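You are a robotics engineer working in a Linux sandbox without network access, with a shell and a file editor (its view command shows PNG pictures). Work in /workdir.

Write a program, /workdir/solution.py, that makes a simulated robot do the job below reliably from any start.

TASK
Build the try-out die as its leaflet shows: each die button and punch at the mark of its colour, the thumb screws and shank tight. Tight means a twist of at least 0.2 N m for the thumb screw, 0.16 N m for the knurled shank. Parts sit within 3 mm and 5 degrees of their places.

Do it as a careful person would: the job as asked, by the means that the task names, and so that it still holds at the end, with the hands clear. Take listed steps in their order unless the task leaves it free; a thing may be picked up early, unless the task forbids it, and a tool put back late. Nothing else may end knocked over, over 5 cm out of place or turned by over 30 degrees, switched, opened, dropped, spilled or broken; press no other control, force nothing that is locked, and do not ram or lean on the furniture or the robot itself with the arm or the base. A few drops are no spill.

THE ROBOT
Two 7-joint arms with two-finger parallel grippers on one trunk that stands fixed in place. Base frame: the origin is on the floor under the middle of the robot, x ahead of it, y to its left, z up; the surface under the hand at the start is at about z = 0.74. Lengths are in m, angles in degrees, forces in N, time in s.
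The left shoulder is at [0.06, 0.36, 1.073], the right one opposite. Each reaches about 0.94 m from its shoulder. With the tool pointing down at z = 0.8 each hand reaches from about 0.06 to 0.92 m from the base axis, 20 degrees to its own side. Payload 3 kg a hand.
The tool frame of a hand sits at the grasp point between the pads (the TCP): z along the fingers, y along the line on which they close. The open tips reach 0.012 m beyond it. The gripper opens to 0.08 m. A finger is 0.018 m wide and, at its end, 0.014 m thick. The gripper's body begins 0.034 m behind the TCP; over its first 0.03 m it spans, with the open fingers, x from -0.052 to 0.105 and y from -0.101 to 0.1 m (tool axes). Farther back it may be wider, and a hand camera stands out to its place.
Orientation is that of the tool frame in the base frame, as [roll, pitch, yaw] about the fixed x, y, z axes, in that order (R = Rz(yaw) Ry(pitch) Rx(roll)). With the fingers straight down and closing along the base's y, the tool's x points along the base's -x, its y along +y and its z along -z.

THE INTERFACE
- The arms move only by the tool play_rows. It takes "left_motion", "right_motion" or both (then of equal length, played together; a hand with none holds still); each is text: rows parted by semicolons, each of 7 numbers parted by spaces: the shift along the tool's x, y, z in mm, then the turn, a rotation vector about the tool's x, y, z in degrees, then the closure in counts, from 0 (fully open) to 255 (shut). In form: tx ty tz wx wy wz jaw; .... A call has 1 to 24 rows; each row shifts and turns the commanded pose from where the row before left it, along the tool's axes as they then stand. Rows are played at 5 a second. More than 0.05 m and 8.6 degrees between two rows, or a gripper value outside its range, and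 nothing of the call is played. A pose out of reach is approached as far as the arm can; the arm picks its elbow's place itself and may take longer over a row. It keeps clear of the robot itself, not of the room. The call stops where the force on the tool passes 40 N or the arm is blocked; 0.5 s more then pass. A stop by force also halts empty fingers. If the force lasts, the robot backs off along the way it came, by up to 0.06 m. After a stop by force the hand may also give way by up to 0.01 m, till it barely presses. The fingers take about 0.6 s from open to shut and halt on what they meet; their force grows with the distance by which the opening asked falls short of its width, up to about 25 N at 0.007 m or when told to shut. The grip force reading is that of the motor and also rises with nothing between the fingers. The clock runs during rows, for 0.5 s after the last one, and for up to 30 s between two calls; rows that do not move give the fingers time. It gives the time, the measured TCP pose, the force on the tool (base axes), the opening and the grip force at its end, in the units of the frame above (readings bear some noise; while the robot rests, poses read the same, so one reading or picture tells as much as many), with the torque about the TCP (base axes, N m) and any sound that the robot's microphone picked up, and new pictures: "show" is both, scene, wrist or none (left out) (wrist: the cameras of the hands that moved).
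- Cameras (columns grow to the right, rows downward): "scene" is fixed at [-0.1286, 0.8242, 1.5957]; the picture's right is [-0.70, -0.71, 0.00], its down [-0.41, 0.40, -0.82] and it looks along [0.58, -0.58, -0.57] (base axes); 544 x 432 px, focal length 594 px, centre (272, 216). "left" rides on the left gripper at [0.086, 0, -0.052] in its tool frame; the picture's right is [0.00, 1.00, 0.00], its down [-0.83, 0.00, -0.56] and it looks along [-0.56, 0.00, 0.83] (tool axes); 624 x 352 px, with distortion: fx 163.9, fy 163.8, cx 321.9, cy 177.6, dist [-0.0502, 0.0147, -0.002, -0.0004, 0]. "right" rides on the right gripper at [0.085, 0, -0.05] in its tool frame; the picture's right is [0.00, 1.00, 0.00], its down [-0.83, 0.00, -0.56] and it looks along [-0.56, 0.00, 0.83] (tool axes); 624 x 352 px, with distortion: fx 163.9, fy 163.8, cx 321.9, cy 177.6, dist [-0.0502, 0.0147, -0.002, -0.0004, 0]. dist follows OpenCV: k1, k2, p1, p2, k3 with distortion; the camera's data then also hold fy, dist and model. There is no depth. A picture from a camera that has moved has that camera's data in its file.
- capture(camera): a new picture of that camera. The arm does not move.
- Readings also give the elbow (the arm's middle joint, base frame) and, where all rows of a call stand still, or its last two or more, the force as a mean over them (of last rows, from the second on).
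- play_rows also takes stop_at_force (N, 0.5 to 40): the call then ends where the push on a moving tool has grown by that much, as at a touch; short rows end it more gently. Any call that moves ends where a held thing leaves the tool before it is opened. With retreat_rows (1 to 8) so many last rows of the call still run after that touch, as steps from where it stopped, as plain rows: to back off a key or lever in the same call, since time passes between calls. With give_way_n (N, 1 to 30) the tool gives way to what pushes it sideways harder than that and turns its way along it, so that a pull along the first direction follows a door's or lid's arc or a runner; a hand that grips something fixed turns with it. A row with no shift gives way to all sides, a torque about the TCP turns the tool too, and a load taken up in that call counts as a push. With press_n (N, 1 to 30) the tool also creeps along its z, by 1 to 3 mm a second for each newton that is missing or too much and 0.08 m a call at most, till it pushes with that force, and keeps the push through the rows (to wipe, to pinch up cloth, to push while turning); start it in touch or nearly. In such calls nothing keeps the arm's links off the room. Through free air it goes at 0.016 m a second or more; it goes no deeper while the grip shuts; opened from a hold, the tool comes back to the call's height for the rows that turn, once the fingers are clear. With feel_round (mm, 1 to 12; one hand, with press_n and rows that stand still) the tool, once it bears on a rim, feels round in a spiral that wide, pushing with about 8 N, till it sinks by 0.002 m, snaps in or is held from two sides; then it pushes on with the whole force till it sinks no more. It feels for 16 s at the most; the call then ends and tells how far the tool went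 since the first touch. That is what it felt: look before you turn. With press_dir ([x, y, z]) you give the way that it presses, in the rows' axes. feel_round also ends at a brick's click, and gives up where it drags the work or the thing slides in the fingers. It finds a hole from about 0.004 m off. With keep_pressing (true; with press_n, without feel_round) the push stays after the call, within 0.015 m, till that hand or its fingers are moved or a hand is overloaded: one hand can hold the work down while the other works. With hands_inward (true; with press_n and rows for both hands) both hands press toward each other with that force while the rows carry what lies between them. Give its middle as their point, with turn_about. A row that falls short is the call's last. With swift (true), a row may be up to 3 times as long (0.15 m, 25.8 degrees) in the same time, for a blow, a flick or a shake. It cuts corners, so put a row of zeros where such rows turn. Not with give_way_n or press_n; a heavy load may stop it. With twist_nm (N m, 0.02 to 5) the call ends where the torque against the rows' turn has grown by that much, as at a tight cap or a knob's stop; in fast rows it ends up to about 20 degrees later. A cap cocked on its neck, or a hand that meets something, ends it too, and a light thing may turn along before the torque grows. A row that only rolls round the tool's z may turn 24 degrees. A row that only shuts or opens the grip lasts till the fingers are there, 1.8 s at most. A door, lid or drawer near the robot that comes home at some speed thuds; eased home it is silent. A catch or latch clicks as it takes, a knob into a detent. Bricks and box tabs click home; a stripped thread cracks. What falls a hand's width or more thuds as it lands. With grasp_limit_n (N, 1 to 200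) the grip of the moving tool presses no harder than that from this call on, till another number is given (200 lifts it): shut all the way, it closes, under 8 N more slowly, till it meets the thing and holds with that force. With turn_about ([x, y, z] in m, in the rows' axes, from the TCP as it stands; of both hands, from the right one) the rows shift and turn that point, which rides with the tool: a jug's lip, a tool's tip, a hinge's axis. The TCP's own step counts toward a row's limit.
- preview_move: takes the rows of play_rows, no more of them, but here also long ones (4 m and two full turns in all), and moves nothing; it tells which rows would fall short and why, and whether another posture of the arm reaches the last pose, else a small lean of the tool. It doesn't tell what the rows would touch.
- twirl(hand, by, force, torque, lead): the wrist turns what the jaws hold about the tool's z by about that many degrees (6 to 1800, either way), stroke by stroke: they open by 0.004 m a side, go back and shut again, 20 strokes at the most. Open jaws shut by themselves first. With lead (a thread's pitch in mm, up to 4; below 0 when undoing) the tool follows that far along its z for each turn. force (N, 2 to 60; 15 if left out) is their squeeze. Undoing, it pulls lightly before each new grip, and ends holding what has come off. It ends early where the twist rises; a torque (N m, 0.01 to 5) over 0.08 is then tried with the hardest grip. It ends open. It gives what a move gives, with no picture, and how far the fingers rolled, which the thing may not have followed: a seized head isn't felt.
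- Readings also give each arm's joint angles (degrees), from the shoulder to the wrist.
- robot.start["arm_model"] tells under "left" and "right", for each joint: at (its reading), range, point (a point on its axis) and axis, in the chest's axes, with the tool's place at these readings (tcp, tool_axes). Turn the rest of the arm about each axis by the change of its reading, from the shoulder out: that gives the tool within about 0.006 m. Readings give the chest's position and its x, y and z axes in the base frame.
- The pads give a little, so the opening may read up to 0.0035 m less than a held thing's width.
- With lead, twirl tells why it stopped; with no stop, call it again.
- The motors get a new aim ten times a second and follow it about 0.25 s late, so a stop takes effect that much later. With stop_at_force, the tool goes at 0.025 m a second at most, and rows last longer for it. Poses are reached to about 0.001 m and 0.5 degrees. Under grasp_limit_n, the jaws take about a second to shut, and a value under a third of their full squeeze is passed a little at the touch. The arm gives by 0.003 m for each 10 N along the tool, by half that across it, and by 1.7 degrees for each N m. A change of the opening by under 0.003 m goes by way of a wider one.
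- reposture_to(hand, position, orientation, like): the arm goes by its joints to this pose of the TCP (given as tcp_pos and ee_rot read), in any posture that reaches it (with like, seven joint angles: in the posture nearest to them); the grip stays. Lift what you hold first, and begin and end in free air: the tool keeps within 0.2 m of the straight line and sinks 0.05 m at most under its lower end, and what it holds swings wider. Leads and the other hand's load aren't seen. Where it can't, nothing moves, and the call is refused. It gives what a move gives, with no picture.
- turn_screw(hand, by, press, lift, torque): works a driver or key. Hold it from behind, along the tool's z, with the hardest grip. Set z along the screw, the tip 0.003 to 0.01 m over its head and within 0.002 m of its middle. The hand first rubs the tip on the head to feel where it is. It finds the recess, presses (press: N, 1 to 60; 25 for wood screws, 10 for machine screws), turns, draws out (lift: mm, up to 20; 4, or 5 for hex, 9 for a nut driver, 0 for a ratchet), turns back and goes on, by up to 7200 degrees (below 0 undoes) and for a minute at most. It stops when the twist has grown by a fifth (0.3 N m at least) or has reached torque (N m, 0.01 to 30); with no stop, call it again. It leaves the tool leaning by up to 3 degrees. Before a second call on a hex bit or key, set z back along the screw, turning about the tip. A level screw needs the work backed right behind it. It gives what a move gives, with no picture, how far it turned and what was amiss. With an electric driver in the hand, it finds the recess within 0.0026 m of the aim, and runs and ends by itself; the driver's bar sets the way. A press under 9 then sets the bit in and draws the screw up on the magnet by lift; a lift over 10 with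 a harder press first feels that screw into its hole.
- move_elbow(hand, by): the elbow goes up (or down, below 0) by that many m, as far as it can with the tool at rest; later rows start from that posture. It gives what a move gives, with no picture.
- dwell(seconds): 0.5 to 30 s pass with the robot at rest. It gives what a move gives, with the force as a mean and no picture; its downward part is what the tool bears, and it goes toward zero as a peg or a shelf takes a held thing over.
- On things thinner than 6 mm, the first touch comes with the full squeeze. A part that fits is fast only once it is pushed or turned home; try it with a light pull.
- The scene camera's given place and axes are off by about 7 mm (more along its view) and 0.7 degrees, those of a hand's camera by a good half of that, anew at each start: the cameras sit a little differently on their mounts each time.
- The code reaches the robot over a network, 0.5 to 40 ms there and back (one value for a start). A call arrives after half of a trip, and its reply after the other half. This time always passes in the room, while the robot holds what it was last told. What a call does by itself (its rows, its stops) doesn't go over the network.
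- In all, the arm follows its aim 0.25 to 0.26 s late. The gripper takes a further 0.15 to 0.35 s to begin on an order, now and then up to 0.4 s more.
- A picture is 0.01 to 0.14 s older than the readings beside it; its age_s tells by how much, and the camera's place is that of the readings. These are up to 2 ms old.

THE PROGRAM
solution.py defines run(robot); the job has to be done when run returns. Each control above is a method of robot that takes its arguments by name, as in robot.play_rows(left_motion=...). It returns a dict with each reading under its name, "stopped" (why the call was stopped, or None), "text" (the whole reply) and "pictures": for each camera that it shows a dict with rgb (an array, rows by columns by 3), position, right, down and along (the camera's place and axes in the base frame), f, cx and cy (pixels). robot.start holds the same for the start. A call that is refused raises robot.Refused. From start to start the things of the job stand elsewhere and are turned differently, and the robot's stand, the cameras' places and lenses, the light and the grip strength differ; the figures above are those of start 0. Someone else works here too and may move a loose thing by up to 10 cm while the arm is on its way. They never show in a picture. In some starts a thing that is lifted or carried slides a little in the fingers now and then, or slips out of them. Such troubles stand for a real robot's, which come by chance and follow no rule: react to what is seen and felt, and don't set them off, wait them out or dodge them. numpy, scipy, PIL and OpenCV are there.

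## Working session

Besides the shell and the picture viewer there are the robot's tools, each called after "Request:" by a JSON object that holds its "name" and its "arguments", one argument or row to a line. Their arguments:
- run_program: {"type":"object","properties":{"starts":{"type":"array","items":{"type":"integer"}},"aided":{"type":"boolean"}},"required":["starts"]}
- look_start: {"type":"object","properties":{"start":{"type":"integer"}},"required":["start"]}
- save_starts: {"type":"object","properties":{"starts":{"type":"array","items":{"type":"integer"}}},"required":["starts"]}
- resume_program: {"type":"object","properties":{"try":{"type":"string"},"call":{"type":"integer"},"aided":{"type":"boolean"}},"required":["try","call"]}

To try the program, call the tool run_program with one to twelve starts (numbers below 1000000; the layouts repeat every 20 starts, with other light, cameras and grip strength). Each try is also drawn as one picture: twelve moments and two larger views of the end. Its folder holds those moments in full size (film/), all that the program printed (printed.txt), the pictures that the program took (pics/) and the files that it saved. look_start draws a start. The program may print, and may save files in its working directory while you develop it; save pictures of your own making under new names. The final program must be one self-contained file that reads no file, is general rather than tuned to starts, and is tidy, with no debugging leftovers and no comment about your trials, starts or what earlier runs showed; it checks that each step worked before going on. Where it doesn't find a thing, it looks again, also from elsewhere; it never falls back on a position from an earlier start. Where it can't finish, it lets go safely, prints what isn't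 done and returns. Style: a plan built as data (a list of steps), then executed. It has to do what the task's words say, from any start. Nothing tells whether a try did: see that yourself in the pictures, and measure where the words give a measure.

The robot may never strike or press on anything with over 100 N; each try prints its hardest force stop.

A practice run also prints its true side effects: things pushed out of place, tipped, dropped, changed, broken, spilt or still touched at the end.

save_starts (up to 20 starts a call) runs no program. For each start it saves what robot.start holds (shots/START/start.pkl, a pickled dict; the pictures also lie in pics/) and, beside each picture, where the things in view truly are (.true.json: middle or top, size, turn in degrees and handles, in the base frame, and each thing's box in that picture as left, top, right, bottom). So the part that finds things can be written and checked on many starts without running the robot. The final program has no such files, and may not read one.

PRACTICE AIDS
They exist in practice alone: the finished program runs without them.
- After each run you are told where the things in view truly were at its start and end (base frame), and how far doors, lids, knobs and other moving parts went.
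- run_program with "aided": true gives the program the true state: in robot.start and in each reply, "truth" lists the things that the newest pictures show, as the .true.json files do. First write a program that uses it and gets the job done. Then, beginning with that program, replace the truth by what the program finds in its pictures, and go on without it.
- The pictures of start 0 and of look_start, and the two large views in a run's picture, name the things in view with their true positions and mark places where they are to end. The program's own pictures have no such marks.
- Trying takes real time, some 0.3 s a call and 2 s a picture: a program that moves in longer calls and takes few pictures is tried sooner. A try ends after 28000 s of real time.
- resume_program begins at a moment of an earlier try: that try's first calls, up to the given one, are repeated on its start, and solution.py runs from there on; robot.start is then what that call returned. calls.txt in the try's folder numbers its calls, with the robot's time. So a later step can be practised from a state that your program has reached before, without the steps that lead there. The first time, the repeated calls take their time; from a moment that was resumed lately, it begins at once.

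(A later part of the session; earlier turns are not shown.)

```bash
cd /workdir && cat src/70_job.py
```

```text
# ------------------------------------------------------------------ the job

@dataclasses.dataclass(frozen=True)
class Seat:
    """Where a part belongs, in mm on the part that carries it."""

    kind: Kind
    carrier: Kind
    x: float
    z: float
    slide: float  # how far it goes down from where it first engages
    fall: float   # how much of that it may go by itself
    thread: float = 0  # how far it is then screwed in

    def pose(self, scene):
        return next(body.pose for body in scene.die if body.kind is self.carrier) @ frame((self.x * MM, 0, self.z * MM))

    def target(self, scene):
        return Target.at(Body(self.kind, self.pose(scene)), self.slide * MM, self.fall * MM)

    def holds(self, part, scene):
        """Whether that part sits here, the right way round."""
        poses = self.target(scene).poses
        off = part.middle - apply(poses[0], part.shape.middle)
        off[2] -= np.clip(off[2], -self.thread * MM, 0)
        turned, tilted = (min(angle_between(part.pose[:3, axis], pose[:3, axis]) for pose in poses) for axis in (0, 2))
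        return norm(off) < 2.8 * MM and (tilted < 10 if self.kind.is_round else max(turned, tilted) < 3)


class Job:
    """The robot at work. Each step checks its outcome and raises Trouble where that is not right."""

    def __init__(self, robot):
        self.robot, self.arms = robot, [Arm(robot, "left"), Arm(robot, "right")]
        self.scene = None
        self.fitted = {}    # the part in each seat
        self.sought = 0     # how many parts were still missing after the last search
        self.origin = None  # where the part in the hand came from

    # moving

    def travel(self, arm, target):
        """Brings a hand to a pose through free air, once the other one is out of the way."""
        if target is not arm.rest:
            self.rest([other for other in self.arms if other is not arm])
            if abs(arm.joints[2]) > 75 and not arm.load:
                with contextlib.suppress(Trouble):
                    self.rest([arm])
                if arm.pose[2, 3] > arm.rest[2, 3] - 0.08:
                    arm.untwist()
        arm.move(*route(arm, target, self.scene), pace=0.012 if arm.load else 0.03)
        if arm.stopped:
            raise Trouble(arm.stopped)
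        arm.raise_elbow()
        arm.settle(target, 4 * MM)
        if mismatch(arm.pose, target) > 8 * MM:
            raise Trouble(f"the {arm.name} hand fell short")

    def rest(self, arms=None):
        for arm in arms or self.arms:
            if not arm.at_rest:
                self.travel(arm, arm.rest)

    def back_off(self, arm):
        """Lifts a hand out from among the things, by the way that keeps it clearest of them."""
        directions = UP, -arm.pose[:3, 2], UP - arm.pose[:3, 2], UP - self.scene.bench.pose[:3, 0]
        shifts = [0 * UP] + [unit(direction) * run for run in (0.02, 0.04, 0.07, 0.11) for direction in directions]
        ways = [np.array([arm.pose, *along_lines([arm.pose, shifted(arm.pose, shift)], 8 * MM, 8)]) for shift in shifts]
        bodies = self.scene.bodies()
        costs = [np.minimum(crowding(hand(arm.width), way, bodies, True)[1:], 15).sum() / 3 + 20 * norm(shift)
                 for way, shift in zip(ways, shifts)]
        costs += trouble_at(arm, hand(OPEN, 2.5) + hand(arm.width, 2.5), np.array([way[-1] for way in ways]), bodies)
        if np.argmin(costs) and not arm.at_rest:
            arm.play(ways[np.argmin(costs)][1:])

    # looking

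    def overview(self, scatter=0.0):
        """Pictures of the whole bench, from over its front edge and from over its middle."""
        bench, views = self.scene.bench.pose, []
        stations = [((-0.21, y, 0.21), yaw) for y, yaw in zip(np.arange(-0.5, 0.51, 0.2), itertools.cycle((-25, 25)))]
        stations += [((0, y, 0.23), -90 if y > 0.05 else 90) for y in np.arange(0.58, -0.5, -0.145)]
        shift = DICE.uniform(-scatter, scatter, 3) * (0.5, 1, 0.2)
        for arm in self.arms:
            arm.grip(OPEN)
            for place, yaw in stations:
                eye = apply(bench, place + shift)
                if arm is min(self.arms, key=lambda arm: arm.distance(eye)):
                    poses = np.array([frame(eye, bench[:3, :3]) @ turn("z", angle) for angle in (yaw, -yaw, 0)])
                    poses = np.concatenate([poses, shifted(poses, UP * 0.04)]) @ DOWN @ frame(-arm.camera.mount[:3, 3])
                    for pose in poses[trouble_at(arm, hand(OPEN, 2.5), poses, self.scene.bodies()) < 3][:1]:
                        self.travel(arm, pose)
                        views.append(arm.look())
        return views

    def look_at(self, place, count=3):
        """Close views of a place, each from another side."""
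        arm, views = min(self.arms, key=lambda arm: max(arm.distance(place), 0.7) + 0.08 * arm.at_rest), []
        arm.grip(OPEN)
        for _ in range(count):
            self.travel(arm, viewpoint(arm, place, self.scene, views))
            views.append(arm.look())
        return views

    def survey(self):
        self.scene = Scene([arm.look() for arm in self.arms])
        views = self.overview()
        self.scene.find_fixtures(views)
        self.scene.find_parts(views)

    def inspect(self, kind, near):
        """The loose part of this kind that is nearest to a place, just seen close up, and the views of it."""
        scene = self.scene
        for _ in range(4):
            self.sought = min(self.sought, scene.missing)
            if scene.missing > self.sought or all(part.kind is not kind for part in scene.loose):
                views = self.overview(0.07)
                scene.find_die(views)
                scene.find_parts(views)
                self.sought = scene.missing
            known = [part for part in scene.loose if part.kind is kind]
            if not known:
                break
            expected = min(known, key=lambda part: norm(part.middle - near))
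            views = self.look_at(expected.sight)
            if scene.die[0].distance(expected.middle) < 0.1 and norm((expected.middle - scene.die[0].middle)[:2]) < 0.11:
                scene.find_die(views)
            scene.find_parts(views, expected.middle, 0.12)
            for part in sorted(scene.loose, key=lambda part: norm(part.middle - expected.middle)):
                if part.kind is kind and part not in known and norm(part.middle - expected.middle) < 0.04:
                    return part, views
            scene.loose = [part for part in scene.loose if part is not expected]
        raise Trouble(f"no {kind.name} is to be seen")

    # handling

    def take(self, part, views, transfer):
        """Grips a part, after a last look at it, and lifts it."""
        arm, scene = transfer.arm, self.scene
        arm.grip(transfer.opening)
        self.travel(arm, shifted(transfer.grasp, transfer.way_in[-1]))
        view, before = arm.look(), part.middle
        if likeness(part, [Backdrop(view, scene.bodies(but=[part]))]) < -0.05:
            raise Trouble(f"the {part.kind.name} is no longer where it was")
        align([([part], freedom(1, 1))], [*views, view, view], scene.bodies(), (2, 1.5))
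        grasp = shifted(transfer.grasp, part.middle - before)
        way = [shifted(grasp, shift) for shift in transfer.way_in]
        arm.settle(way[-1], 1.2 * MM)
        arm.snags.append(grasp)
        arm.move(*way[-2::-1], grasp, pace=5 * MM, stop_at_force=8)
        if not arm.stopped:
            arm.settle(grasp, 0.8 * MM)
        if mismatch(arm.pose, grasp) > 3 * MM:
            raise Trouble(f"something is in the way of the fingers at the {part.kind.name}")
        arm.grip(0)
        if not -3.5 * MM < arm.width - transfer.width < 2 * MM:
            arm.grip(transfer.opening)
            raise Trouble(f"the fingers did not close on the {part.kind.name}")
        offset = (inverse(arm.pose) @ grasp)[:3, 3] * (1, 0, 1)
        arm.load = Body(part.kind, shifted(transfer.hold, offset))
        self.origin = Target.at(part, transfer.way_out[-1][2] - 0.015, 5 * MM)
        scene.loose.remove(part)
        arm.move(*(shifted(grasp, shift) for shift in transfer.way_out), pace=4 * MM)
        if arm.stopped:
            raise Trouble(arm.stopped)
        arm.snags.pop()
        self.check_load(arm)

    def check_load(self, arm):
        """Looks whether the part has slid in the fingers, and if so how it sits now. Gives the view."""
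        view, seen = arm.look(), arm.held
        lock_on([seen], freedom(1, 0.2, 1, 0.3, 2, 0.2, arm.pose[:3, :3]), [view], [],
                [shifted(seen.pose, arm.pose[:3, 0] * run * MM) for run in (-12, -8, -4, 4, 8, 12)])
        ends = [seen.shape.low * UP, seen.shape.high * UP] if seen.kind.is_round else [seen.shape.low, seen.shape.high]
        if norm(apply(seen.pose, ends) - apply(arm.held.pose, ends)).max() > 2.5 * MM:
            arm.load.pose = inverse(arm.pose) @ seen.pose
        return view

    def lower(self, arm, goal, slide, fall):
        """Lowers the held part to a pose, feeling round where it stays on a rim. Tells whether it got there."""
        tool = shifted(goal @ inverse(arm.load.pose), UP * fall)
        arm.settle(shifted(tool, UP * (slide - fall + 3 * MM)))
        aim, searches = tool, 0
        while searches < 3:
            height = arm.pose[2, 3]
            arm.move(shifted(aim, UP * (tool[2, 3] - aim[2, 3] - 0.5 * MM)), pace=2 * MM, give_way_n=2, stop_at_force=10)
            if arm.pose[2, 3] < tool[2, 3] + 2 * MM:
                return True
            if not slide:
                break
            if arm.pose[2, 3] > height - MM:
                searches += 1
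                arm.play([arm.pose] * 5, press_n=8, feel_round=4, press_dir=(-arm.pose[2, :3]).tolist())
            aim = arm.pose
        return False

    def let_go(self, arm, goal):
        """Opens the fingers a little and lifts them off the part, which is then expected at that pose."""
        part, arm.load = arm.held, None
        arm.grip(min(arm.width + 10 * MM, OPEN))
        self.scene.loose.append(part)
        self.back_off(arm)
        part.pose = goal

    def put(self, arm, place):
        """Brings the held part to a seat or to another target, and lets it go there."""
        scene, name, on_die = self.scene, arm.load.kind.name, isinstance(place, Seat)
        for _ in range(4):
            target = place.target(scene) if on_die else place
            cost, index, fall = plan_release(arm, arm.load.pose, arm.width, target, scene.bodies())
            if cost >= BLOCKED:
                raise Trouble(f"there is no room to put the {name} down as it is held")
            above = shifted(target.poses[index], UP * (target.slide + 0.015))
            self.travel(arm, above @ inverse(arm.load.pose))
            view = self.check_load(arm)
            if on_die:
                scene.confirm_die(view, arm.held)
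                target = place.target(scene)
            if mismatch(above, arm.held.pose) < 8 * MM:
                if self.lower(arm, target.poses[index], target.slide, fall) or not target.slide:
                    return self.let_go(arm, target.poses[index])
                arm.move(shifted(arm.pose, UP * (view.tool - arm.pose)[2, 3]), pace=4 * MM, give_way_n=2)
        raise Trouble(f"the {name} does not go in")

    def push(self, part, transfer):
        """Pushes a part along with the shut fingers."""
        arm, start, (shift,) = transfer.arm, transfer.grasp, transfer.way_out
        arm.grip(0)
        self.travel(arm, shifted(start, transfer.way_in[-1]))
        arm.settle(start, 1.2 * MM)
        if not arm.stopped:
            arm.move(shifted(start, shift), shifted(start, shift - unit(shift) * 4 * MM), pace=3 * MM, stop_at_force=15)
            part.pose = shifted(part.pose, (arm.pose - start)[:3, 3] * (1, 1, 0))
        self.back_off(arm)

    def advance(self, part, views, seat=None, waiting=()):
        """Takes a part to its seat, else to an open place, else pushes it free; or first puts aside what is in the way.

        waiting: the parts that this one is in the way of.
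        """
        scene = self.scene
        goals = [(0, seat.target(scene))] if seat else []
        goals += [(7, target) for target in resting_places(part, scene, waiting)]
        others = [other for other in scene.loose if other not in (part, *waiting) and len(waiting) < 2]
        tidied = scene.bodies(but=[part, *others]) + [Body(other.kind, other.pose, movable=True) for other in others]
        for (plan, aim), bodies in itertools.product(((plan_best, goals), (plan_push, scene)), (scene.bodies(but=[part]), tidied)):
            transfer = plan(self.arms, part, aim, bodies)
            if transfer.cost >= BLOCKED:
                continue
            if bodies is tidied:
                for other in in_the_way(transfer, others):
                    return self.advance(*self.inspect(other.kind, other.middle), waiting=(part, *waiting))
            elif transfer.target:
                self.take(part, views, transfer)
                return self.put(transfer.arm, seat if seat and transfer.target is goals[0][1] else transfer.target)
            else:
                return self.push(part, transfer)
        raise Trouble(f"the {part.kind.name} can neither be gripped nor pushed free")

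    # the steps

    def draw_shoe(self):
        """Draws the shoe by its posts to where the hands that bring the parts reach it well."""
        scene, shoe = self.scene, self.scene.die[0]
        for _ in range(3):
            if not (drag := plan_drag(self.arms, scene)):
                return
            post, shift = drag
            grasps, bodies = shifted(SPINS @ DOWN, apply(shoe.pose, post + UP * 0.085)), scene.bodies(but=[shoe])
            costs = np.array([trouble_at(arm, hand(0.03, 2), grasps, bodies)
                              + trouble_at(arm, hand(0.03, 2), shifted(grasps, shift), bodies)
                              + np.abs(grasps[:, :3, 0] @ unit(shift)) + norm(grasps[:, :3, 0] - arm.pose[:3, 0]) / 5
                              for arm in self.arms])
            if costs.min() >= BLOCKED:
                return
            arm, grasp = self.arms[costs.min(1).argmin()], grasps[costs.min(0).argmin()]
            self.travel(arm, shifted(grasp, UP * 0.05))
            scene.find_die([arm.look()])
            top = apply(shoe.pose, post + UP * 0.085)
            if norm(top - grasp[:3, 3]) < 5 * MM:
                arm.grip(0.03)
                arm.move(frame(top, grasp[:3, :3]), pace=5 * MM, stop_at_force=10)
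                arm.grip(0)
                if arm.width > 8 * MM:
                    for by in UP * 7 * MM, shift / 2, shift / 2, -UP * 6 * MM:
                        if not arm.stopped:
                            arm.move(shifted(arm.pose, by), pace=5 * MM)
                    shoe.pose = shifted(shoe.pose, (arm.pose[:3, 3] - top) * (1, 1, 0))
                arm.grip(0.03)
                arm.move(shifted(arm.pose, UP * 0.06), pace=0.01)
            scene.find_die(self.look_at(shoe.sight))

    def fit(self, seat):
        """Goes on till a part is seen to sit in its seat."""
        scene = self.scene
        for _ in range(8):
            part, views = self.inspect(seat.kind, seat.pose(scene)[:3, 3])
            if not seat.holds(part, scene):
                self.advance(part, views, seat)
                part = scene.loose[-1]
                if part.kind is not seat.kind or not seat.holds(part, scene):
                    continue
                views = self.look_at(part.sight)
                scene.find_die(views)
                part.pose = seat.pose(scene) @ turn("z", heading((inverse(seat.pose(scene)) @ part.pose)[:, 0]))
                if not scene.went_down(part, views):
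                    continue
            scene.loose.remove(part)
            scene.die.append(part)
            part.pose = frame((*part.middle[:2], seat.pose(scene)[2, 3])) @ turn("z", heading(part.pose[:, 0]))
            self.fitted[seat] = part
            return
        raise Trouble(f"the {seat.kind.name} does not come to sit in its place")

    def tighten(self, seat, lead, torque):
        """Twirls a threaded part in till it resists with that torque, and looks whether it is down."""
        scene, part = self.scene, self.fitted[seat]
        top = np.r_[seat.pose(scene)[:2, 3], part.hull[:, 2].max()]
        grasps = shifted(SPINS @ DOWN, top + UP * (1 if part.kind is SCREW else -3) * MM)
        costs = np.array([trouble_at(arm, hand(0.036), grasps, scene.bodies()) + 10 * arm.distance(top)
                          + np.abs(arm.linkage.solve(grasps)[0][:, 6] + 45) / 60 for arm in self.arms])
        arm, grasp = self.arms[costs.min(1).argmin()], grasps[costs.min(0).argmin()]
        self.travel(arm, shifted(grasp, UP * 0.03))
        arm.grip(0.036)
        arm.settle(grasp)
        for _ in range(5):
            if not arm.stopped:
                arm.read(self.robot.twirl(hand=arm.name, by=1080, force=15, torque=torque, lead=lead))
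        resists = "torque asked" in (arm.stopped or "")
        self.back_off(arm)
        views = self.look_at(top)
        scene.find_die(views)
        before, part.pose = part.pose, shifted(seat.pose(scene), -UP * seat.thread * MM)
        if not resists or not scene.went_down(part, views):
            lock_on([part], freedom(0.5, 0.5, 3), views, scene.bodies(), [before])
            raise Trouble(f"the {part.kind.name} is not tight")

    def recover(self):
        """Puts down what a hand still holds, gets the hands clear and looks where the die stands."""
        calm = contextlib.suppress(Trouble, self.robot.Refused)
        for arm in self.arms:
            for target in [self.origin, *resting_places(arm.held, self.scene)] if arm.load else []:
                with calm:
                    if arm.load and not arm.is_shut:
                        self.put(arm, target)
            with calm:
                if arm.load and not arm.is_shut:
                    arm.move(shifted(arm.pose, UP * (BENCH_Z - arm.pose[2, 3])), pace=4 * MM, stop_at_force=8)
            with calm:
                if arm.load:
                    self.let_go(arm, shifted(arm.held.pose, UP * (BENCH_Z + 0.02 - arm.held.middle[2])))
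                elif self.scene:
                    self.back_off(arm)
        with calm:
            if self.scene and self.scene.die:
                self.scene.find_die(self.look_at(self.scene.die[0].sight, 2))

    def attempt(self, step):
        for _ in range(5):
            try:
                step.action(self, *step.arguments)
                return True
            except (Trouble, self.robot.Refused) as trouble:
                print(f"{step.name}: {trouble}")
                self.recover()
        return False


Step = collections.namedtuple("Step", "name action arguments", defaults=[()])

SCREW_SEATS = [Seat(SCREW, TOP_PLATE, x, -2, 18, 6, 6) for x in SCREW_HOLES]
SHANK_SEAT = Seat(SHANK, TOP_PLATE, 0, 19, 7, 1, 3)
SEATS = [
    *(Seat(kind, SHOE, x, 14, 8, 4) for kind, x in zip(BUTTONS, STATIONS)),
    *(Seat(COLLAR, SHOE, x, 22, 82, 48) for x in POSTS),
    Seat(GUIDE_PLATE, SHOE, 0, 38, 66, 12),
    *(Seat(SPRING, SHOE, x, 48, 56, 20) for x in POSTS),
    Seat(PUNCH_PLATE, SHOE, 0, 78, 26, 2),
    *(Seat(kind, GUIDE_PLATE, x, 1.5, 51, 8) for kind, x in zip(PUNCHES, STATIONS)),
    Seat(TOP_PLATE, PUNCH_PLATE, 0, 12, 8, 2),
    *SCREW_SEATS,
]
PLAN = [
    Step("find the parts", Job.survey),
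    Step("bring the die shoe within reach", Job.draw_shoe),
    *(Step(f"fit the {seat.kind.name}", Job.fit, (seat,)) for seat in SEATS),
    *(Step("tighten the thumb screw", Job.tighten, (seat, 1.0, 0.3)) for seat in SCREW_SEATS),
    Step("fit the knurled shank", Job.fit, (SHANK_SEAT,)),
    Step("tighten the knurled shank", Job.tighten, (SHANK_SEAT, 1.25, 0.25)),
    Step("take the hands away", Job.rest),
]


def run(robot):
    job = Job(robot)
    for index, step in enumerate(PLAN):
        if not job.attempt(step):
            print("Not done: " + "; ".join(step.name for step in PLAN[index:-1]))
            job.attempt(PLAN[-1])
            return
    print("The die is built.")
```

```bash
cd /workdir && cat src/60_planning.py
```

```text
# ------------------------------------------------------------------ choosing grips, views and ways

BLOCKED = 100.0  # the cost of what cannot be done
DICE = np.random.default_rng(0)
SPINS = np.array([turn("z", angle) for angle in range(0, 360, 15)])


def cheapest(costs, further_costs):
    """The least total cost and its index. The further costs are dear to work out, so only those that matter are."""
    order, best = np.argsort(costs), (BLOCKED, 0)
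    for first in range(0, len(order), 48):
        indices = order[first:first + 48]
        if costs[indices[0]] >= min(best[0] - 0.1, BLOCKED):
            break
        best = min(best, *zip(costs[indices] + further_costs(indices), indices))
    return best


def hand(opening, caution=1.0, closing=0.0):
    """The pieces of a hand in the tool's frame, each with the room that it wants."""
    jaws = fingers(round(opening / MM), round(closing / MM))
    return [(Body(jaws, np.eye(4)), 5 * MM * caution), (Body(PALM, np.eye(4)), 10 * MM * caution)]


def crowding(pieces, poses, bodies, leaving=False):
    """For each pose: what it costs that the pieces which ride on it come near the bodies.

    When leaving, nothing is too near that is no nearer than at the first pose.
    """
    costs = np.zeros(len(poses))
    for body, (piece, room) in itertools.product(bodies, pieces):
        free = costs < BLOCKED
        if not free.any():
            break
        gaps = body.gaps(piece.shape, poses[free] @ piece.pose, room)
        least = min(room / 8, 1.25 * MM, gaps[0] - MM / 2 if leaving else room)
        costs[free] += 3 * (1 - np.maximum(gaps, 0) / room) ** 2 + (5 if body.movable else BLOCKED) * (gaps < least)
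    return costs


def strain(arm, poses, bodies):
    """For each tool pose: what it costs that a joint comes near its limit, or the wrist or forearm near the bodies."""
    joints, slack = arm.linkage.solve(poses)
    _, pivots, axes = arm.linkage.forward(joints)
    elbow, wrist, across = pivots[:, 3], pivots[:, 5], 0.06 * axes[:, 5]
    balls = np.stack([wrist + share * (elbow - wrist) + side * across for share in (0, 0.3, 0.6) for side in (-1, 1)], 1)
    gaps = np.min([body.distance(balls, 0.1).min(1) for body in bodies], 0) - 0.06
    return (3 * np.maximum(1 - slack / 25, 0) ** 2 + 3 * (1 - gaps / 0.04) ** 2 + BLOCKED * ((slack < 4) | (gaps < 0)))


def trouble_at(arm, pieces, poses, bodies, leaving=False):
    costs = crowding(pieces, poses, bodies, leaving)
    if np.any(costs < BLOCKED):
        costs[costs < BLOCKED] += strain(arm, poses[costs < BLOCKED], bodies)
    return costs


def trouble_along(arm, pieces, poses, shifts, bodies):
    """For each pose: the worst trouble at any of these shifts from it."""
    costs = np.zeros(len(poses))
    for shift in shifts:
        free = costs < BLOCKED
        costs[free] = np.maximum(costs[free], trouble_at(arm, pieces, shifted(poses[free], shift), bodies))
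    return costs


def lean_cost(poses):
    lean = np.degrees(np.arccos(np.clip(-poses[:, 2, 2], -1, 1)))
    return lean / 40 + BLOCKED * (lean > 95)


def route(arm, target, scene):
    """Knots for a clear way to a pose, with the wrist turning the way round that it can go."""
    start, bodies = arm.pose, scene.bodies()
    shares = np.linspace(0, 1, 7)[:, None]
    tools = arm.linkage.forward(arm.joints + shares * (arm.linkage.solve([target])[0] - arm.joints))[0]
    tools[0], tools[-1] = start, target
    if np.degrees(norm(step_between(tools[3], nudged(start, step_between(start, target) / 2))[3:])) < 25:
        tools = [nudged(start, step_between(start, target) * share) for share in shares]
    pieces = hand(max(arm.width, arm.opening), 2.5) + ([(arm.load, 12 * MM)] if arm.load else [])
    options, inward, direct = [], scene.bench.pose[:3, 0], np.array([start[:3, 3], target[:3, 3]])
    depths, level = np.maximum(scene.from_front_edge(direct), 0), direct * (1, 1, 0) + UP * direct[:, 2].max()
    usual = [ends + np.outer(np.clip(depths, *lane) - depths, inward)
             for lane in ((0, 1), (0, 0.17), (0, 0.08), (0.12, 1))
             for ends in [direct] + [level + UP * rise for rise in (0, 0.02, 0.045, 0.07, 0.1, 0.15)]]
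    swerves = DICE.uniform((-0.25, -0.12, 0), (0.04, 0.12, 0.2), (150, 2, 3)) @ scene.bench.pose[:3, :3].T
    for extra, ends in [(0, ends) for ends in usual] + [(12, direct + swerve) for swerve in swerves]:
        cost = extra + 5 * norm(np.diff([direct[0], *ends, direct[1]], axis=0)).sum()
        if arm.load:
            cost += 10 * (ends[:, 2].mean() - BENCH_Z)
            cost += 300 * norm(ends[1] - ends[0]) * np.maximum(0.12 - scene.from_front_edge(ends), 0).mean()
        if all(abs(cost - option[0]) > 1e-6 for option in options):
            knots = [frame(place, tool[:3, :3]) for place, tool in zip(ends[0] + shares * (ends[1] - ends[0]), tools)]
            options.append((cost, knots + [target]))
    best = BLOCKED, None
    for cost, knots in sorted(options, key=lambda option: option[0]):
        if cost < best[0]:
            troubles = trouble_at(arm, pieces, np.array([start, *along_lines([start, *knots], 0.012, 6)]), bodies, True)
            troubles = np.maximum(troubles[2:-1] - min(troubles[0], troubles[-1], 3), 0)
            best = min(best, (cost + troubles.max(initial=0) + troubles.sum() / 10, knots), key=lambda option: option[0])
    if best[1] is None:
        raise Trouble(f"the {arm.name} hand finds no clear way")
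    return best[1]


def viewpoint(arm, place, scene, earlier):
    """A tool pose from which the camera sees a place close up, and from another side than in the earlier views."""
    offsets = lattice((-0.03, 0.02, 0.07), (-0.07, 0, 0.07), (0.05, 0.07, 0.09, 0.115, 0.15, 0.2)).reshape(-1, 3)
    turns = np.concatenate([SPINS @ DOWN @ turn("y", lean) for lean in (0, -25, 25)])
    poses = shifted(turns[:, None] @ np.array([frame(-offset) for offset in offsets]), place).reshape(-1, 4, 4)
    eye = arm.camera.mount[:3, 3]
    sights, bodies = apply(poses, [eye])[:, 0] - place, scene.bodies()
    costs = norm(sights) / 0.04 + 2 * lean_cost(poses) + norm(poses[:, :3, 0] - arm.pose[:3, 0])
    costs += DICE.uniform(0, 0.5, len(poses))
    costs += 4 * np.tile(fingers(round(arm.opening / MM)).shape.hit(eye, offsets - eye, 12 * MM) < 1, len(turns))
    for body in bodies:
        if body.distance(place) > 3 * MM:
            costs += 4 * (body.hit(place, unit(sights), 2 * MM) < norm(sights))
    for view in earlier:
        costs += 6 * np.maximum(1 - norm(unit(sights) - unit(view.eye - place)) / 0.7, 0)
    bodies.insert(0, Body(CLUTTER, scene.bench.pose))
    cost, index = cheapest(costs, lambda indices: trouble_at(arm, hand(arm.opening, 3), poses[indices], bodies))
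    if cost >= BLOCKED:
        raise Trouble(f"the {arm.name} hand finds no place to look from")
    return poses[index]


@functools.cache
def holds(kind):
    """The ways to hold a part: its poses in the tool's frame, the widths between the pads, and the costs."""
    shape, found = kind.shape, []
    layers = shape.rounds[:, 2:] * (1, 1, 2) if kind.is_round else [(*shape.boxes[0, 2], shape.size[1])]
    pitches, depths = range(-170, 181, 10) if kind.is_round else range(-30, 31, 10), np.array([0, 3, 5, 7, 8.5, 10]) * MM
    for height, pitch, depth in itertools.product(np.array(kind.grips) * MM, pitches, depths):
        low, high, width = next(layer for layer in layers if layer[0] < height < layer[1])
        pose = frame(UP * depth) @ turn("y", pitch) @ DOWN @ frame(-UP * height)
        x, _, z = apply(pose, lattice(np.linspace(-3, 3, 7) * MM, [0], spread(low, high, MM / 2)).reshape(-1, 3)).T
        on_pad = (np.abs(x) < 9 * MM) & (z > -7 * MM) & (z < 12 * MM)
        share, hull = on_pad.mean() * max((high - low) / (13 * MM), 1), apply(pose, shape.hull)
        if (share > 0.28 and PALM.shape.distance(hull).min() > 3 * MM
                and fingers(round(width / MM) + 1).shape.distance(hull).min() > 0):
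            shallowness = 6 * max(1 - share, 0) + 200 * max(z[on_pad].min() + 2 * MM, 0)
            found.append((pose, width, shallowness + 30 * abs(shape.high[2] - 6 * MM - height) * kind.is_round))
    if kind.is_round:
        for aside, depth, end in itertools.product((-6, 0, 6), (3, 6, 8.5, 10, 11.5), (-90, 90)):
            pose = frame((aside * MM, 0, depth * MM)) @ DOWN @ turn("x", end) @ frame(-shape.middle)
            found.append((pose, shape.size[2], 3 + (depth + abs(aside)) / 4))
    if len(shape.marks):
        found += [(pose @ turn("z", 180), width, cost) for pose, width, cost in found]
    return [np.array(column) for column in zip(*found)]


def likenesses(kind):
    """The turns that leave a part as it was."""
    turns = SPINS if kind.is_round else SPINS[:1] if len(kind.shape.marks) else SPINS[::12]
    over = frame(kind.shape.middle) @ turn("y", 180) @ frame(-kind.shape.middle)
    return np.concatenate([turns, over @ turns]) if kind.ends_alike else turns


@dataclasses.dataclass
class Target:
    """Where a part may be put: its poses, what each costs, how far it slides in and how far it may be let fall."""

    poses: np.ndarray
    costs: np.ndarray
    slide: float = 0.0
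    fall: float = 0.0

    @classmethod
    def at(cls, part, slide, fall):
        poses = part.pose @ likenesses(part.kind)
        return cls(poses, np.zeros(len(poses)), slide, fall)


def plan_release(arm, hold, width, target, bodies):
    """The cheapest way to put down what is held so: the cost, which pose, and how far above it is let go."""
    falls = np.unique(np.linspace(0, target.fall, 5 + int(target.fall / 0.012)))
    tools = target.poses @ inverse(hold)
    poses = np.concatenate([shifted(tools, UP * fall) for fall in falls])
    costs = np.add.outer(2 * falls / (target.fall + 5 * MM), target.costs + lean_cost(tools)).ravel()
    pieces = hand(width + 10 * MM, 1, 9 * MM)

    def further_costs(indices):
        totals = trouble_at(arm, pieces, poses[indices], bodies)
        free = totals < BLOCKED
        totals[free] += trouble_at(arm, pieces, shifted(tools[indices[free] % len(tools)], UP * (target.slide + 0.025)), bodies)
        return totals

    cost, index = cheapest(costs, further_costs)
    return cost, index % len(tools), falls[index // len(tools)]


def sweep(pose, shifts):
    """Poses on the way from a pose through these shifts from it."""
    return np.array([pose, *along_lines([pose, *(shifted(pose, shift) for shift in shifts)], 6 * MM, 8)])


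def ways_in_and_out(arm, grasp, load, opening, bodies):
    """The cost, and the shifts from a grasp by which the open hand comes and by which it leaves with the part.

    The way is straight up where that is clear, else out from under what is over it.
    """
    resting = Body(load.kind, grasp @ load.pose)
    near = [body for body in bodies if body.gaps(resting.shape, resting.pose[None], 0.02)[0] < 0.02]
    heights = np.arange(0.03, 0.1, 0.01)
    lifted = crowding([(load, 10 * MM)], np.array([shifted(grasp, UP * height) for height in heights]), near)
    rise = UP * heights[np.argmin(lifted + 20 * heights)]
    directions = (turn("z", heading(grasp[:3, 1])) @ SPINS[::3])[:, :3, 0]
    sideways = [UP * 5 * MM + direction * run for run in (0.015, 0.035, 0.06) for direction in directions]
    for cost, way_out in [(0, [rise])] + [(1 + 20 * norm(side), [UP * 5 * MM, side, side + rise]) for side in sideways]:
        poses = sweep(grasp, way_out)
        poses[:, 2, 3] = np.maximum(poses[:, 2, 3], grasp[2, 3] + 4 * MM)
        if (all(body.movable or body.gaps(load.shape, poses @ load.pose, MM).min() > -1.5 * MM for body in bodies)
                and crowding(hand(opening), poses, bodies).max() < BLOCKED):
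            for way_in in [rise], way_out:
                if crowding(hand(opening), sweep(grasp, way_in), [resting, *bodies]).max() < BLOCKED:
                    return cost + trouble_at(arm, hand(opening), poses[-1:], bodies)[0], way_in, way_out
    return BLOCKED, [], []


@dataclasses.dataclass
class Transfer:
    """How a part is to be taken up and where it is to go; with no target, how it is to be pushed."""

    cost: float = BLOCKED
    arm: Arm = None
    grasp: np.ndarray = None  # the tool's pose
    hold: np.ndarray = None   # the part's pose in the tool's frame
    width: float = 0.0
    opening: float = 0.0
    way_in: list = None       # shifts from the grasp, the nearest first
    way_out: list = None
    target: Target = None


def grasps_of(part):
    """The tool poses in which a part can be gripped where it is, which hold each one gives, and the costs."""
    turns, (poses, _, costs) = likenesses(part.kind), holds(part.kind)
    if part.kind.is_round and 3 < part.tilt < 177:
        turns = turn("z", heading(part.pose[2])) @ np.concatenate([turns, turns @ turn("z", 7.5)])
    grasps = (part.pose @ turns[:, None] @ inverse(poses)).reshape(-1, 4, 4)
    ways, slopes = np.arange(len(grasps)) % len(poses), np.abs(grasps[:, 2, 1])
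    return grasps, ways, costs[ways] + lean_cost(grasps) + 6 * slopes + BLOCKED * (slopes > 0.6)


def plan_transfer(arms, part, target, bodies):
    """The cheapest way to take a part from where it is to a target."""
    (poses, widths, _), (grasps, ways, costs), best = holds(part.kind), grasps_of(part), Transfer()
    for snag in (snag for arm in arms for snag in arm.snags):
        costs += 8 * np.maximum(1 - norm(((grasps - snag) * (0.5, 0.5, 0.5, 20)).reshape(-1, 16)), 0)
    least = np.array([np.min(target.costs + lean_cost(target.poses @ inverse(hold))) for hold in poses])
    release_cost = functools.cache(lambda arm, way: plan_release(arm, poses[way], widths[way], target, bodies)[0])

    def worth_trying():
        """The cost under which an option may still win; the longer the search, the more it has to promise."""
        return best.cost - 0.3 - release_cost.cache_info().currsize / 25 * (best.cost < BLOCKED)

    order = np.argsort(costs + least[ways])
    arms = [arm for arm in arms if max(arm.distance(part.middle), arm.distance(target.poses[:, :3, 3]).min()) < 0.92]
    for indices, arm in itertools.product(np.split(order, range(200, len(order), 200)), arms):
        indices = indices[costs[indices] + least[ways[indices]] < worth_trying()]
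        options = []
        for width, (closing, extra) in itertools.product(np.unique(widths[ways[indices]]), ((14 * MM, 0), (7 * MM, 0.8))):
            some = indices[widths[ways[indices]] == width]
            totals = costs[some] + extra + trouble_at(arm, hand(width + closing, 1, closing), grasps[some], bodies)
            options += zip(totals, some, itertools.repeat(width + closing))
        for cost, index, opening in sorted(options):
            way = ways[index]
            if cost + least[way] < worth_trying() and cost + release_cost(arm, way) < best.cost - 0.1:
                lift_cost, *paths = ways_in_and_out(arm, grasps[index], Body(part.kind, poses[way]), opening, bodies)
                if (total := cost + release_cost(arm, way) + lift_cost) < best.cost:
                    best = Transfer(total, arm, grasps[index], poses[way], widths[way], opening, *paths, target)
    return best


def plan_best(arms, part, goals, bodies):
    """The cheapest transfer to one of several targets, each given with what it costs in itself."""
    best = Transfer()
    for extra, target in goals:
        if extra + 3 < best.cost:
            transfer = plan_transfer(arms, part, target, bodies)
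            best = min(best, dataclasses.replace(transfer, cost=transfer.cost + extra), key=lambda option: option.cost)
    return best


def in_the_way(transfer, parts):
    """Those of the parts that the hand would meet in a transfer."""
    poses = np.concatenate([sweep(transfer.grasp, shifts) for shifts in (transfer.way_in, transfer.way_out)])
    pieces = hand(transfer.opening, 1, transfer.opening - transfer.width)
    return [part for part in parts if crowding(pieces, poses, [part]).max() > 2.5]


def resting_places(part, scene, avoid=()):
    """Targets at which a part can be put down in the open, well away from the parts to avoid."""
    kind, tray, bodies = part.kind, scene.fixtures[0], scene.bodies(but=[part])
    on_tray = lattice(spread(-85, 85, 20), spread(-105, 105, 20), [12]).reshape(-1, 3)
    spots = np.vstack([scene.grid(0.02, [0]).reshape(-1, 3), apply(tray.pose, np.vstack([on_tray, TRAY_TOPS]) * MM)])
    inside, height = scene.from_edges(spots), spots[:, 2] - BENCH_Z

    def room(above):
        """How far each spot is from the nearest thing that rises by more than this over it."""
        nearest = np.full(len(spots), 0.12)
        for body in bodies:
            for point in body.hull:
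                nearest = np.where(point[2] > spots[:, 2] + above, np.minimum(nearest, norm((spots - point)[:, :2])), nearest)
            nearest[body.distance(spots + UP * above) < 0] = 0
        return nearest

    foot_room, away = room(3 * MM), norm((spots - part.middle)[:, :2])
    costs = 40 * np.maximum(0.06 - foot_room, 0) + 30 * (0.12 - room(0.04)) + DICE.uniform(0, 0.5, len(spots))
    costs += 2 * norm(spots - scene.die[0].middle) + 2 * away
    costs += BLOCKED * ((foot_room < kind.shape.reach + 5 * MM) | (away < 0.02))
    costs += sum(60 * np.maximum(0.14 - norm(spots - other.middle), 0) for other in avoid)

    def target(way, extra, groups):
        chosen = [index for group in groups for index in np.argsort(costs + BLOCKED * ~group)[:3] if group[index]]
        base = shifted(way, -apply(way, kind.shape.middle) * (1, 1, 0) - UP * apply(way, kind.shape.hull)[:, 2].min())
        turns = SPINS @ base if way[2, 2] > 0.9 else (SPINS[::2, None] @ base @ SPINS[::6]).reshape(-1, 4, 4)
        rolls_off = 3 * np.abs(turns[:, :3, 2] @ scene.bench.pose[:3, 1])
        return Target(np.concatenate([shifted(turns, spots[index]) for index in chosen]),
                      np.add.outer(costs[chosen] + extra, rolls_off).ravel())

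    if kind.stands:
        yield target(np.eye(4), 0, [(inside > 0.06) & (height < 0.02), (inside > 0.025) & (inside < 0.06), height > 0.02])
    else:
        holes, depth = HOLDERS[kind is SCREW]
        empty = [place for place in apply(tray.pose, np.array(holes) * MM)
                 if all(norm((other.middle - place)[:2]) > 0.02 for other in scene.loose)]
        if empty:
            poses = np.concatenate([shifted(SPINS, place) for place in empty])
            nearness = sum(10 * np.maximum(0.14 - norm(poses[:, :3, 3] - other.middle), 0) for other in avoid)
            yield Target(poses, np.ones(len(poses)) + nearness, depth * MM, 12 * MM)
    if kind.is_round:
        yield target(turn("y", 90), 4, [(inside > 0.05) & (scene.from_front_edge(spots) < 0.15) & (height < 0.02)])


def awkwardness(part, shifts, bodies):
    """For each shift of a part: how hard it would then be to grip from above."""
    grasps, ways, costs = grasps_of(part)
    widths = holds(part.kind)[1][ways]
    handy = (costs < BLOCKED) & (lean_cost(grasps) < 0.6) & (np.abs(grasps[:, 2, 1]) < 0.1)
    handy &= apply(grasps, fingers(20).shape.hull[::5])[..., 2].min(1) > part.hull[:, 2].min() + 1.5 * MM
    crown = apply(shifts, part.hull[::4] * (1, 1, 0) + UP * (part.hull[:, 2].min() + 0.045))
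    outcomes = 14 - 100 * np.min([body.distance(crown, 0.08) for body in bodies if body.kind is not BENCH], 0).mean(1)
    for width in np.unique(widths[handy]):
        some = grasps[handy & (widths == width)]
        some = some[np.argsort(DICE.uniform(0, 6 * MM, len(some)) - some[:, 2, 3])[:12]]
        tried = crowding(hand(width + 8 * MM, 2), (shifts[:, None] @ some).reshape(-1, 4, 4), bodies)
        outcomes = np.minimum(outcomes, tried.reshape(len(shifts), -1).min(1) + 100 * (width - widths[handy].min()))
    return outcomes


def plan_push(arms, part, scene, bodies):
    """The cheapest way to push a part, with the shut fingers, to where it is easier to grip."""
    (foot, top), runs, best = np.sort(part.hull[:, 2])[[0, -1]], np.arange(0.015, 0.15, 0.015), Transfer()
    lengthwise = turn("z", heading(part.pose[:3, 2 * part.kind.is_round]))
    turns = np.concatenate([lengthwise @ SPINS @ DOWN @ turn("y", lean) for lean in (0, -22, 22, -38, 38)])
    levels = foot + 3 * MM, max(top - 8 * MM, foot + 4 * MM)
    tools, levels, offsets = map(np.array, zip(*itertools.product(turns @ frame(-UP * 12 * MM), levels, (0, -0.4, 0.4))))
    tips = apply(tools, fingers(0).shape.hull[fingers(0).shape.hull[:, 2] > 0])
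    tools[:, :3, 3] += part.middle * (1, 1, 0) + np.outer(levels - tips[..., 2].min(1), UP)
    for way, across in (lengthwise @ SPINS[::1 if part.kind.is_round else 12])[:, :3, :2].transpose(0, 2, 1):
        shifts, breadth = np.array([frame(way * run) for run in runs]), np.ptp(part.hull @ across)
        clear = [body.gaps(part.shape, shifts @ shifted(part.pose, UP * 3 * MM), MM) > 0 for body in bodies]
        clear.append(scene.from_edges(part.middle + shifts[:, :3, 3]) > min(scene.from_edges(part.middle) - 5 * MM, 0.05))
        if not len(shifts := shifts[np.cumprod(np.all(clear, 0)) > 0]):
            continue
        outcomes = awkwardness(part, shifts, bodies) + 8 * runs[:len(shifts)]
        faced = np.abs((part.hull - part.middle) @ across - breadth * offsets[:, None]) < 12 * MM
        backs = np.min(np.where(faced, (part.hull - part.middle) @ way, -part.shape.size.min() / 2), 1)
        starts = tools.copy()
        starts[:, :3, 3] += np.outer(backs - np.max(tips @ way, 1) - 4 * MM, way) + np.outer(breadth * offsets, across)
        costs = lean_cost(starts) + 4 * np.abs(starts[:, :3, 0] @ way * (starts[:, :3, 1] @ way)) + 100 * (levels - foot)
        costs += 2 * abs(way @ lengthwise[:3, 1]) + DICE.uniform(0, 1)
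        costs += (offsets != 0) * (3 if part.kind.is_round and breadth > 0.03 else BLOCKED)
        costs[costs < BLOCKED] += crowding(hand(0), starts[costs < BLOCKED], [part])
        for arm, choice in itertools.product(arms, {np.argmin(outcomes), np.argmax(outcomes < 6), 0}):
            shift = way * (runs[choice] + 4 * MM)
            if outcomes[choice] + costs.min() < best.cost and arm.distance(part.middle) < 0.9:
                cost, index = cheapest(costs + outcomes[choice], lambda indices: trouble_along(
                    arm, hand(0), starts[indices], (*np.linspace(0 * shift, shift, 5), UP * 0.04), bodies))
                if cost < best.cost:
                    best = Transfer(cost, arm, starts[index], way_in=[UP * 0.04], way_out=[shift])
    return best


def plan_drag(arms, scene):
    """The post by which the shoe is best drawn, and the shift; None where it stands well enough."""
    shoe, others = scene.die[0], scene.bodies(but=[scene.bench, *scene.die])
    posts = np.outer(POSTS, (MM, 0, 0))

    def stretch(arm, points):
        return (np.maximum(arm.distance(points) - 0.68, 0) / 0.05) ** 2

    def unhandiness(poses):
        tops = apply(poses, posts)
        reach = [np.min([stretch(arm, part.middle) + stretch(arm, tops if part.kind.is_round else poses[:, None, :3, 3]).max(1)
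                         for arm in arms], 0) for part in scene.loose]
        aside = (np.maximum(np.abs(scene.from_front_edge(tops) - 0.12).max(1) - 0.025, 0) / 0.025) ** 2
        rooms = [0.11 if body in scene.loose and (body.tilt > 10 or not body.kind.is_round) else 0.05 for body in others]
        crowded = [((room - body.gaps(SHOE.shape, poses, room)) / 0.035) ** 2 for body, room in zip(others, rooms)]
        return np.mean(reach, 0) + aside + np.sum(crowded, 0)

    best = unhandiness(shoe.pose[None])[0] - 0.6, None
    least_gaps = [body.gaps(SHOE.shape, shoe.pose[None], 0.016)[0] - MM for body in others]
    for post, spin in itertools.product(posts, SPINS):
        poses, stride = [shoe.pose], spin[:3, 0] * 0.015
        for _ in range(10):
            lever, top = poses[-1][:3, :3] @ post, apply(poses[-1], post)
            swivel = np.degrees(np.cross(lever, stride)[2] / (lever @ lever + SHOE_DRAG_RADIUS ** 2))
            poses.append(frame(top + stride) @ turn("z", swivel) @ frame(-top) @ poses[-1])
        poses = np.array(poses[1:])
        clear = [body.gaps(SHOE.shape, poses, 0.016) > gap for body, gap in zip(others, least_gaps)]
        clear.append(apply(inverse(scene.bench.pose) @ poses, SHOE.shape.hull)[..., 0].min(1) > BENCH.shape.low[0] - 5 * MM)
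        for count, cost in enumerate(unhandiness(poses)[np.cumprod(np.all(clear, 0)) > 0], 1):
            best = min(best, (cost + 0.06 * count, (post, stride * count)), key=lambda option: option[0])
    return best[1]
```

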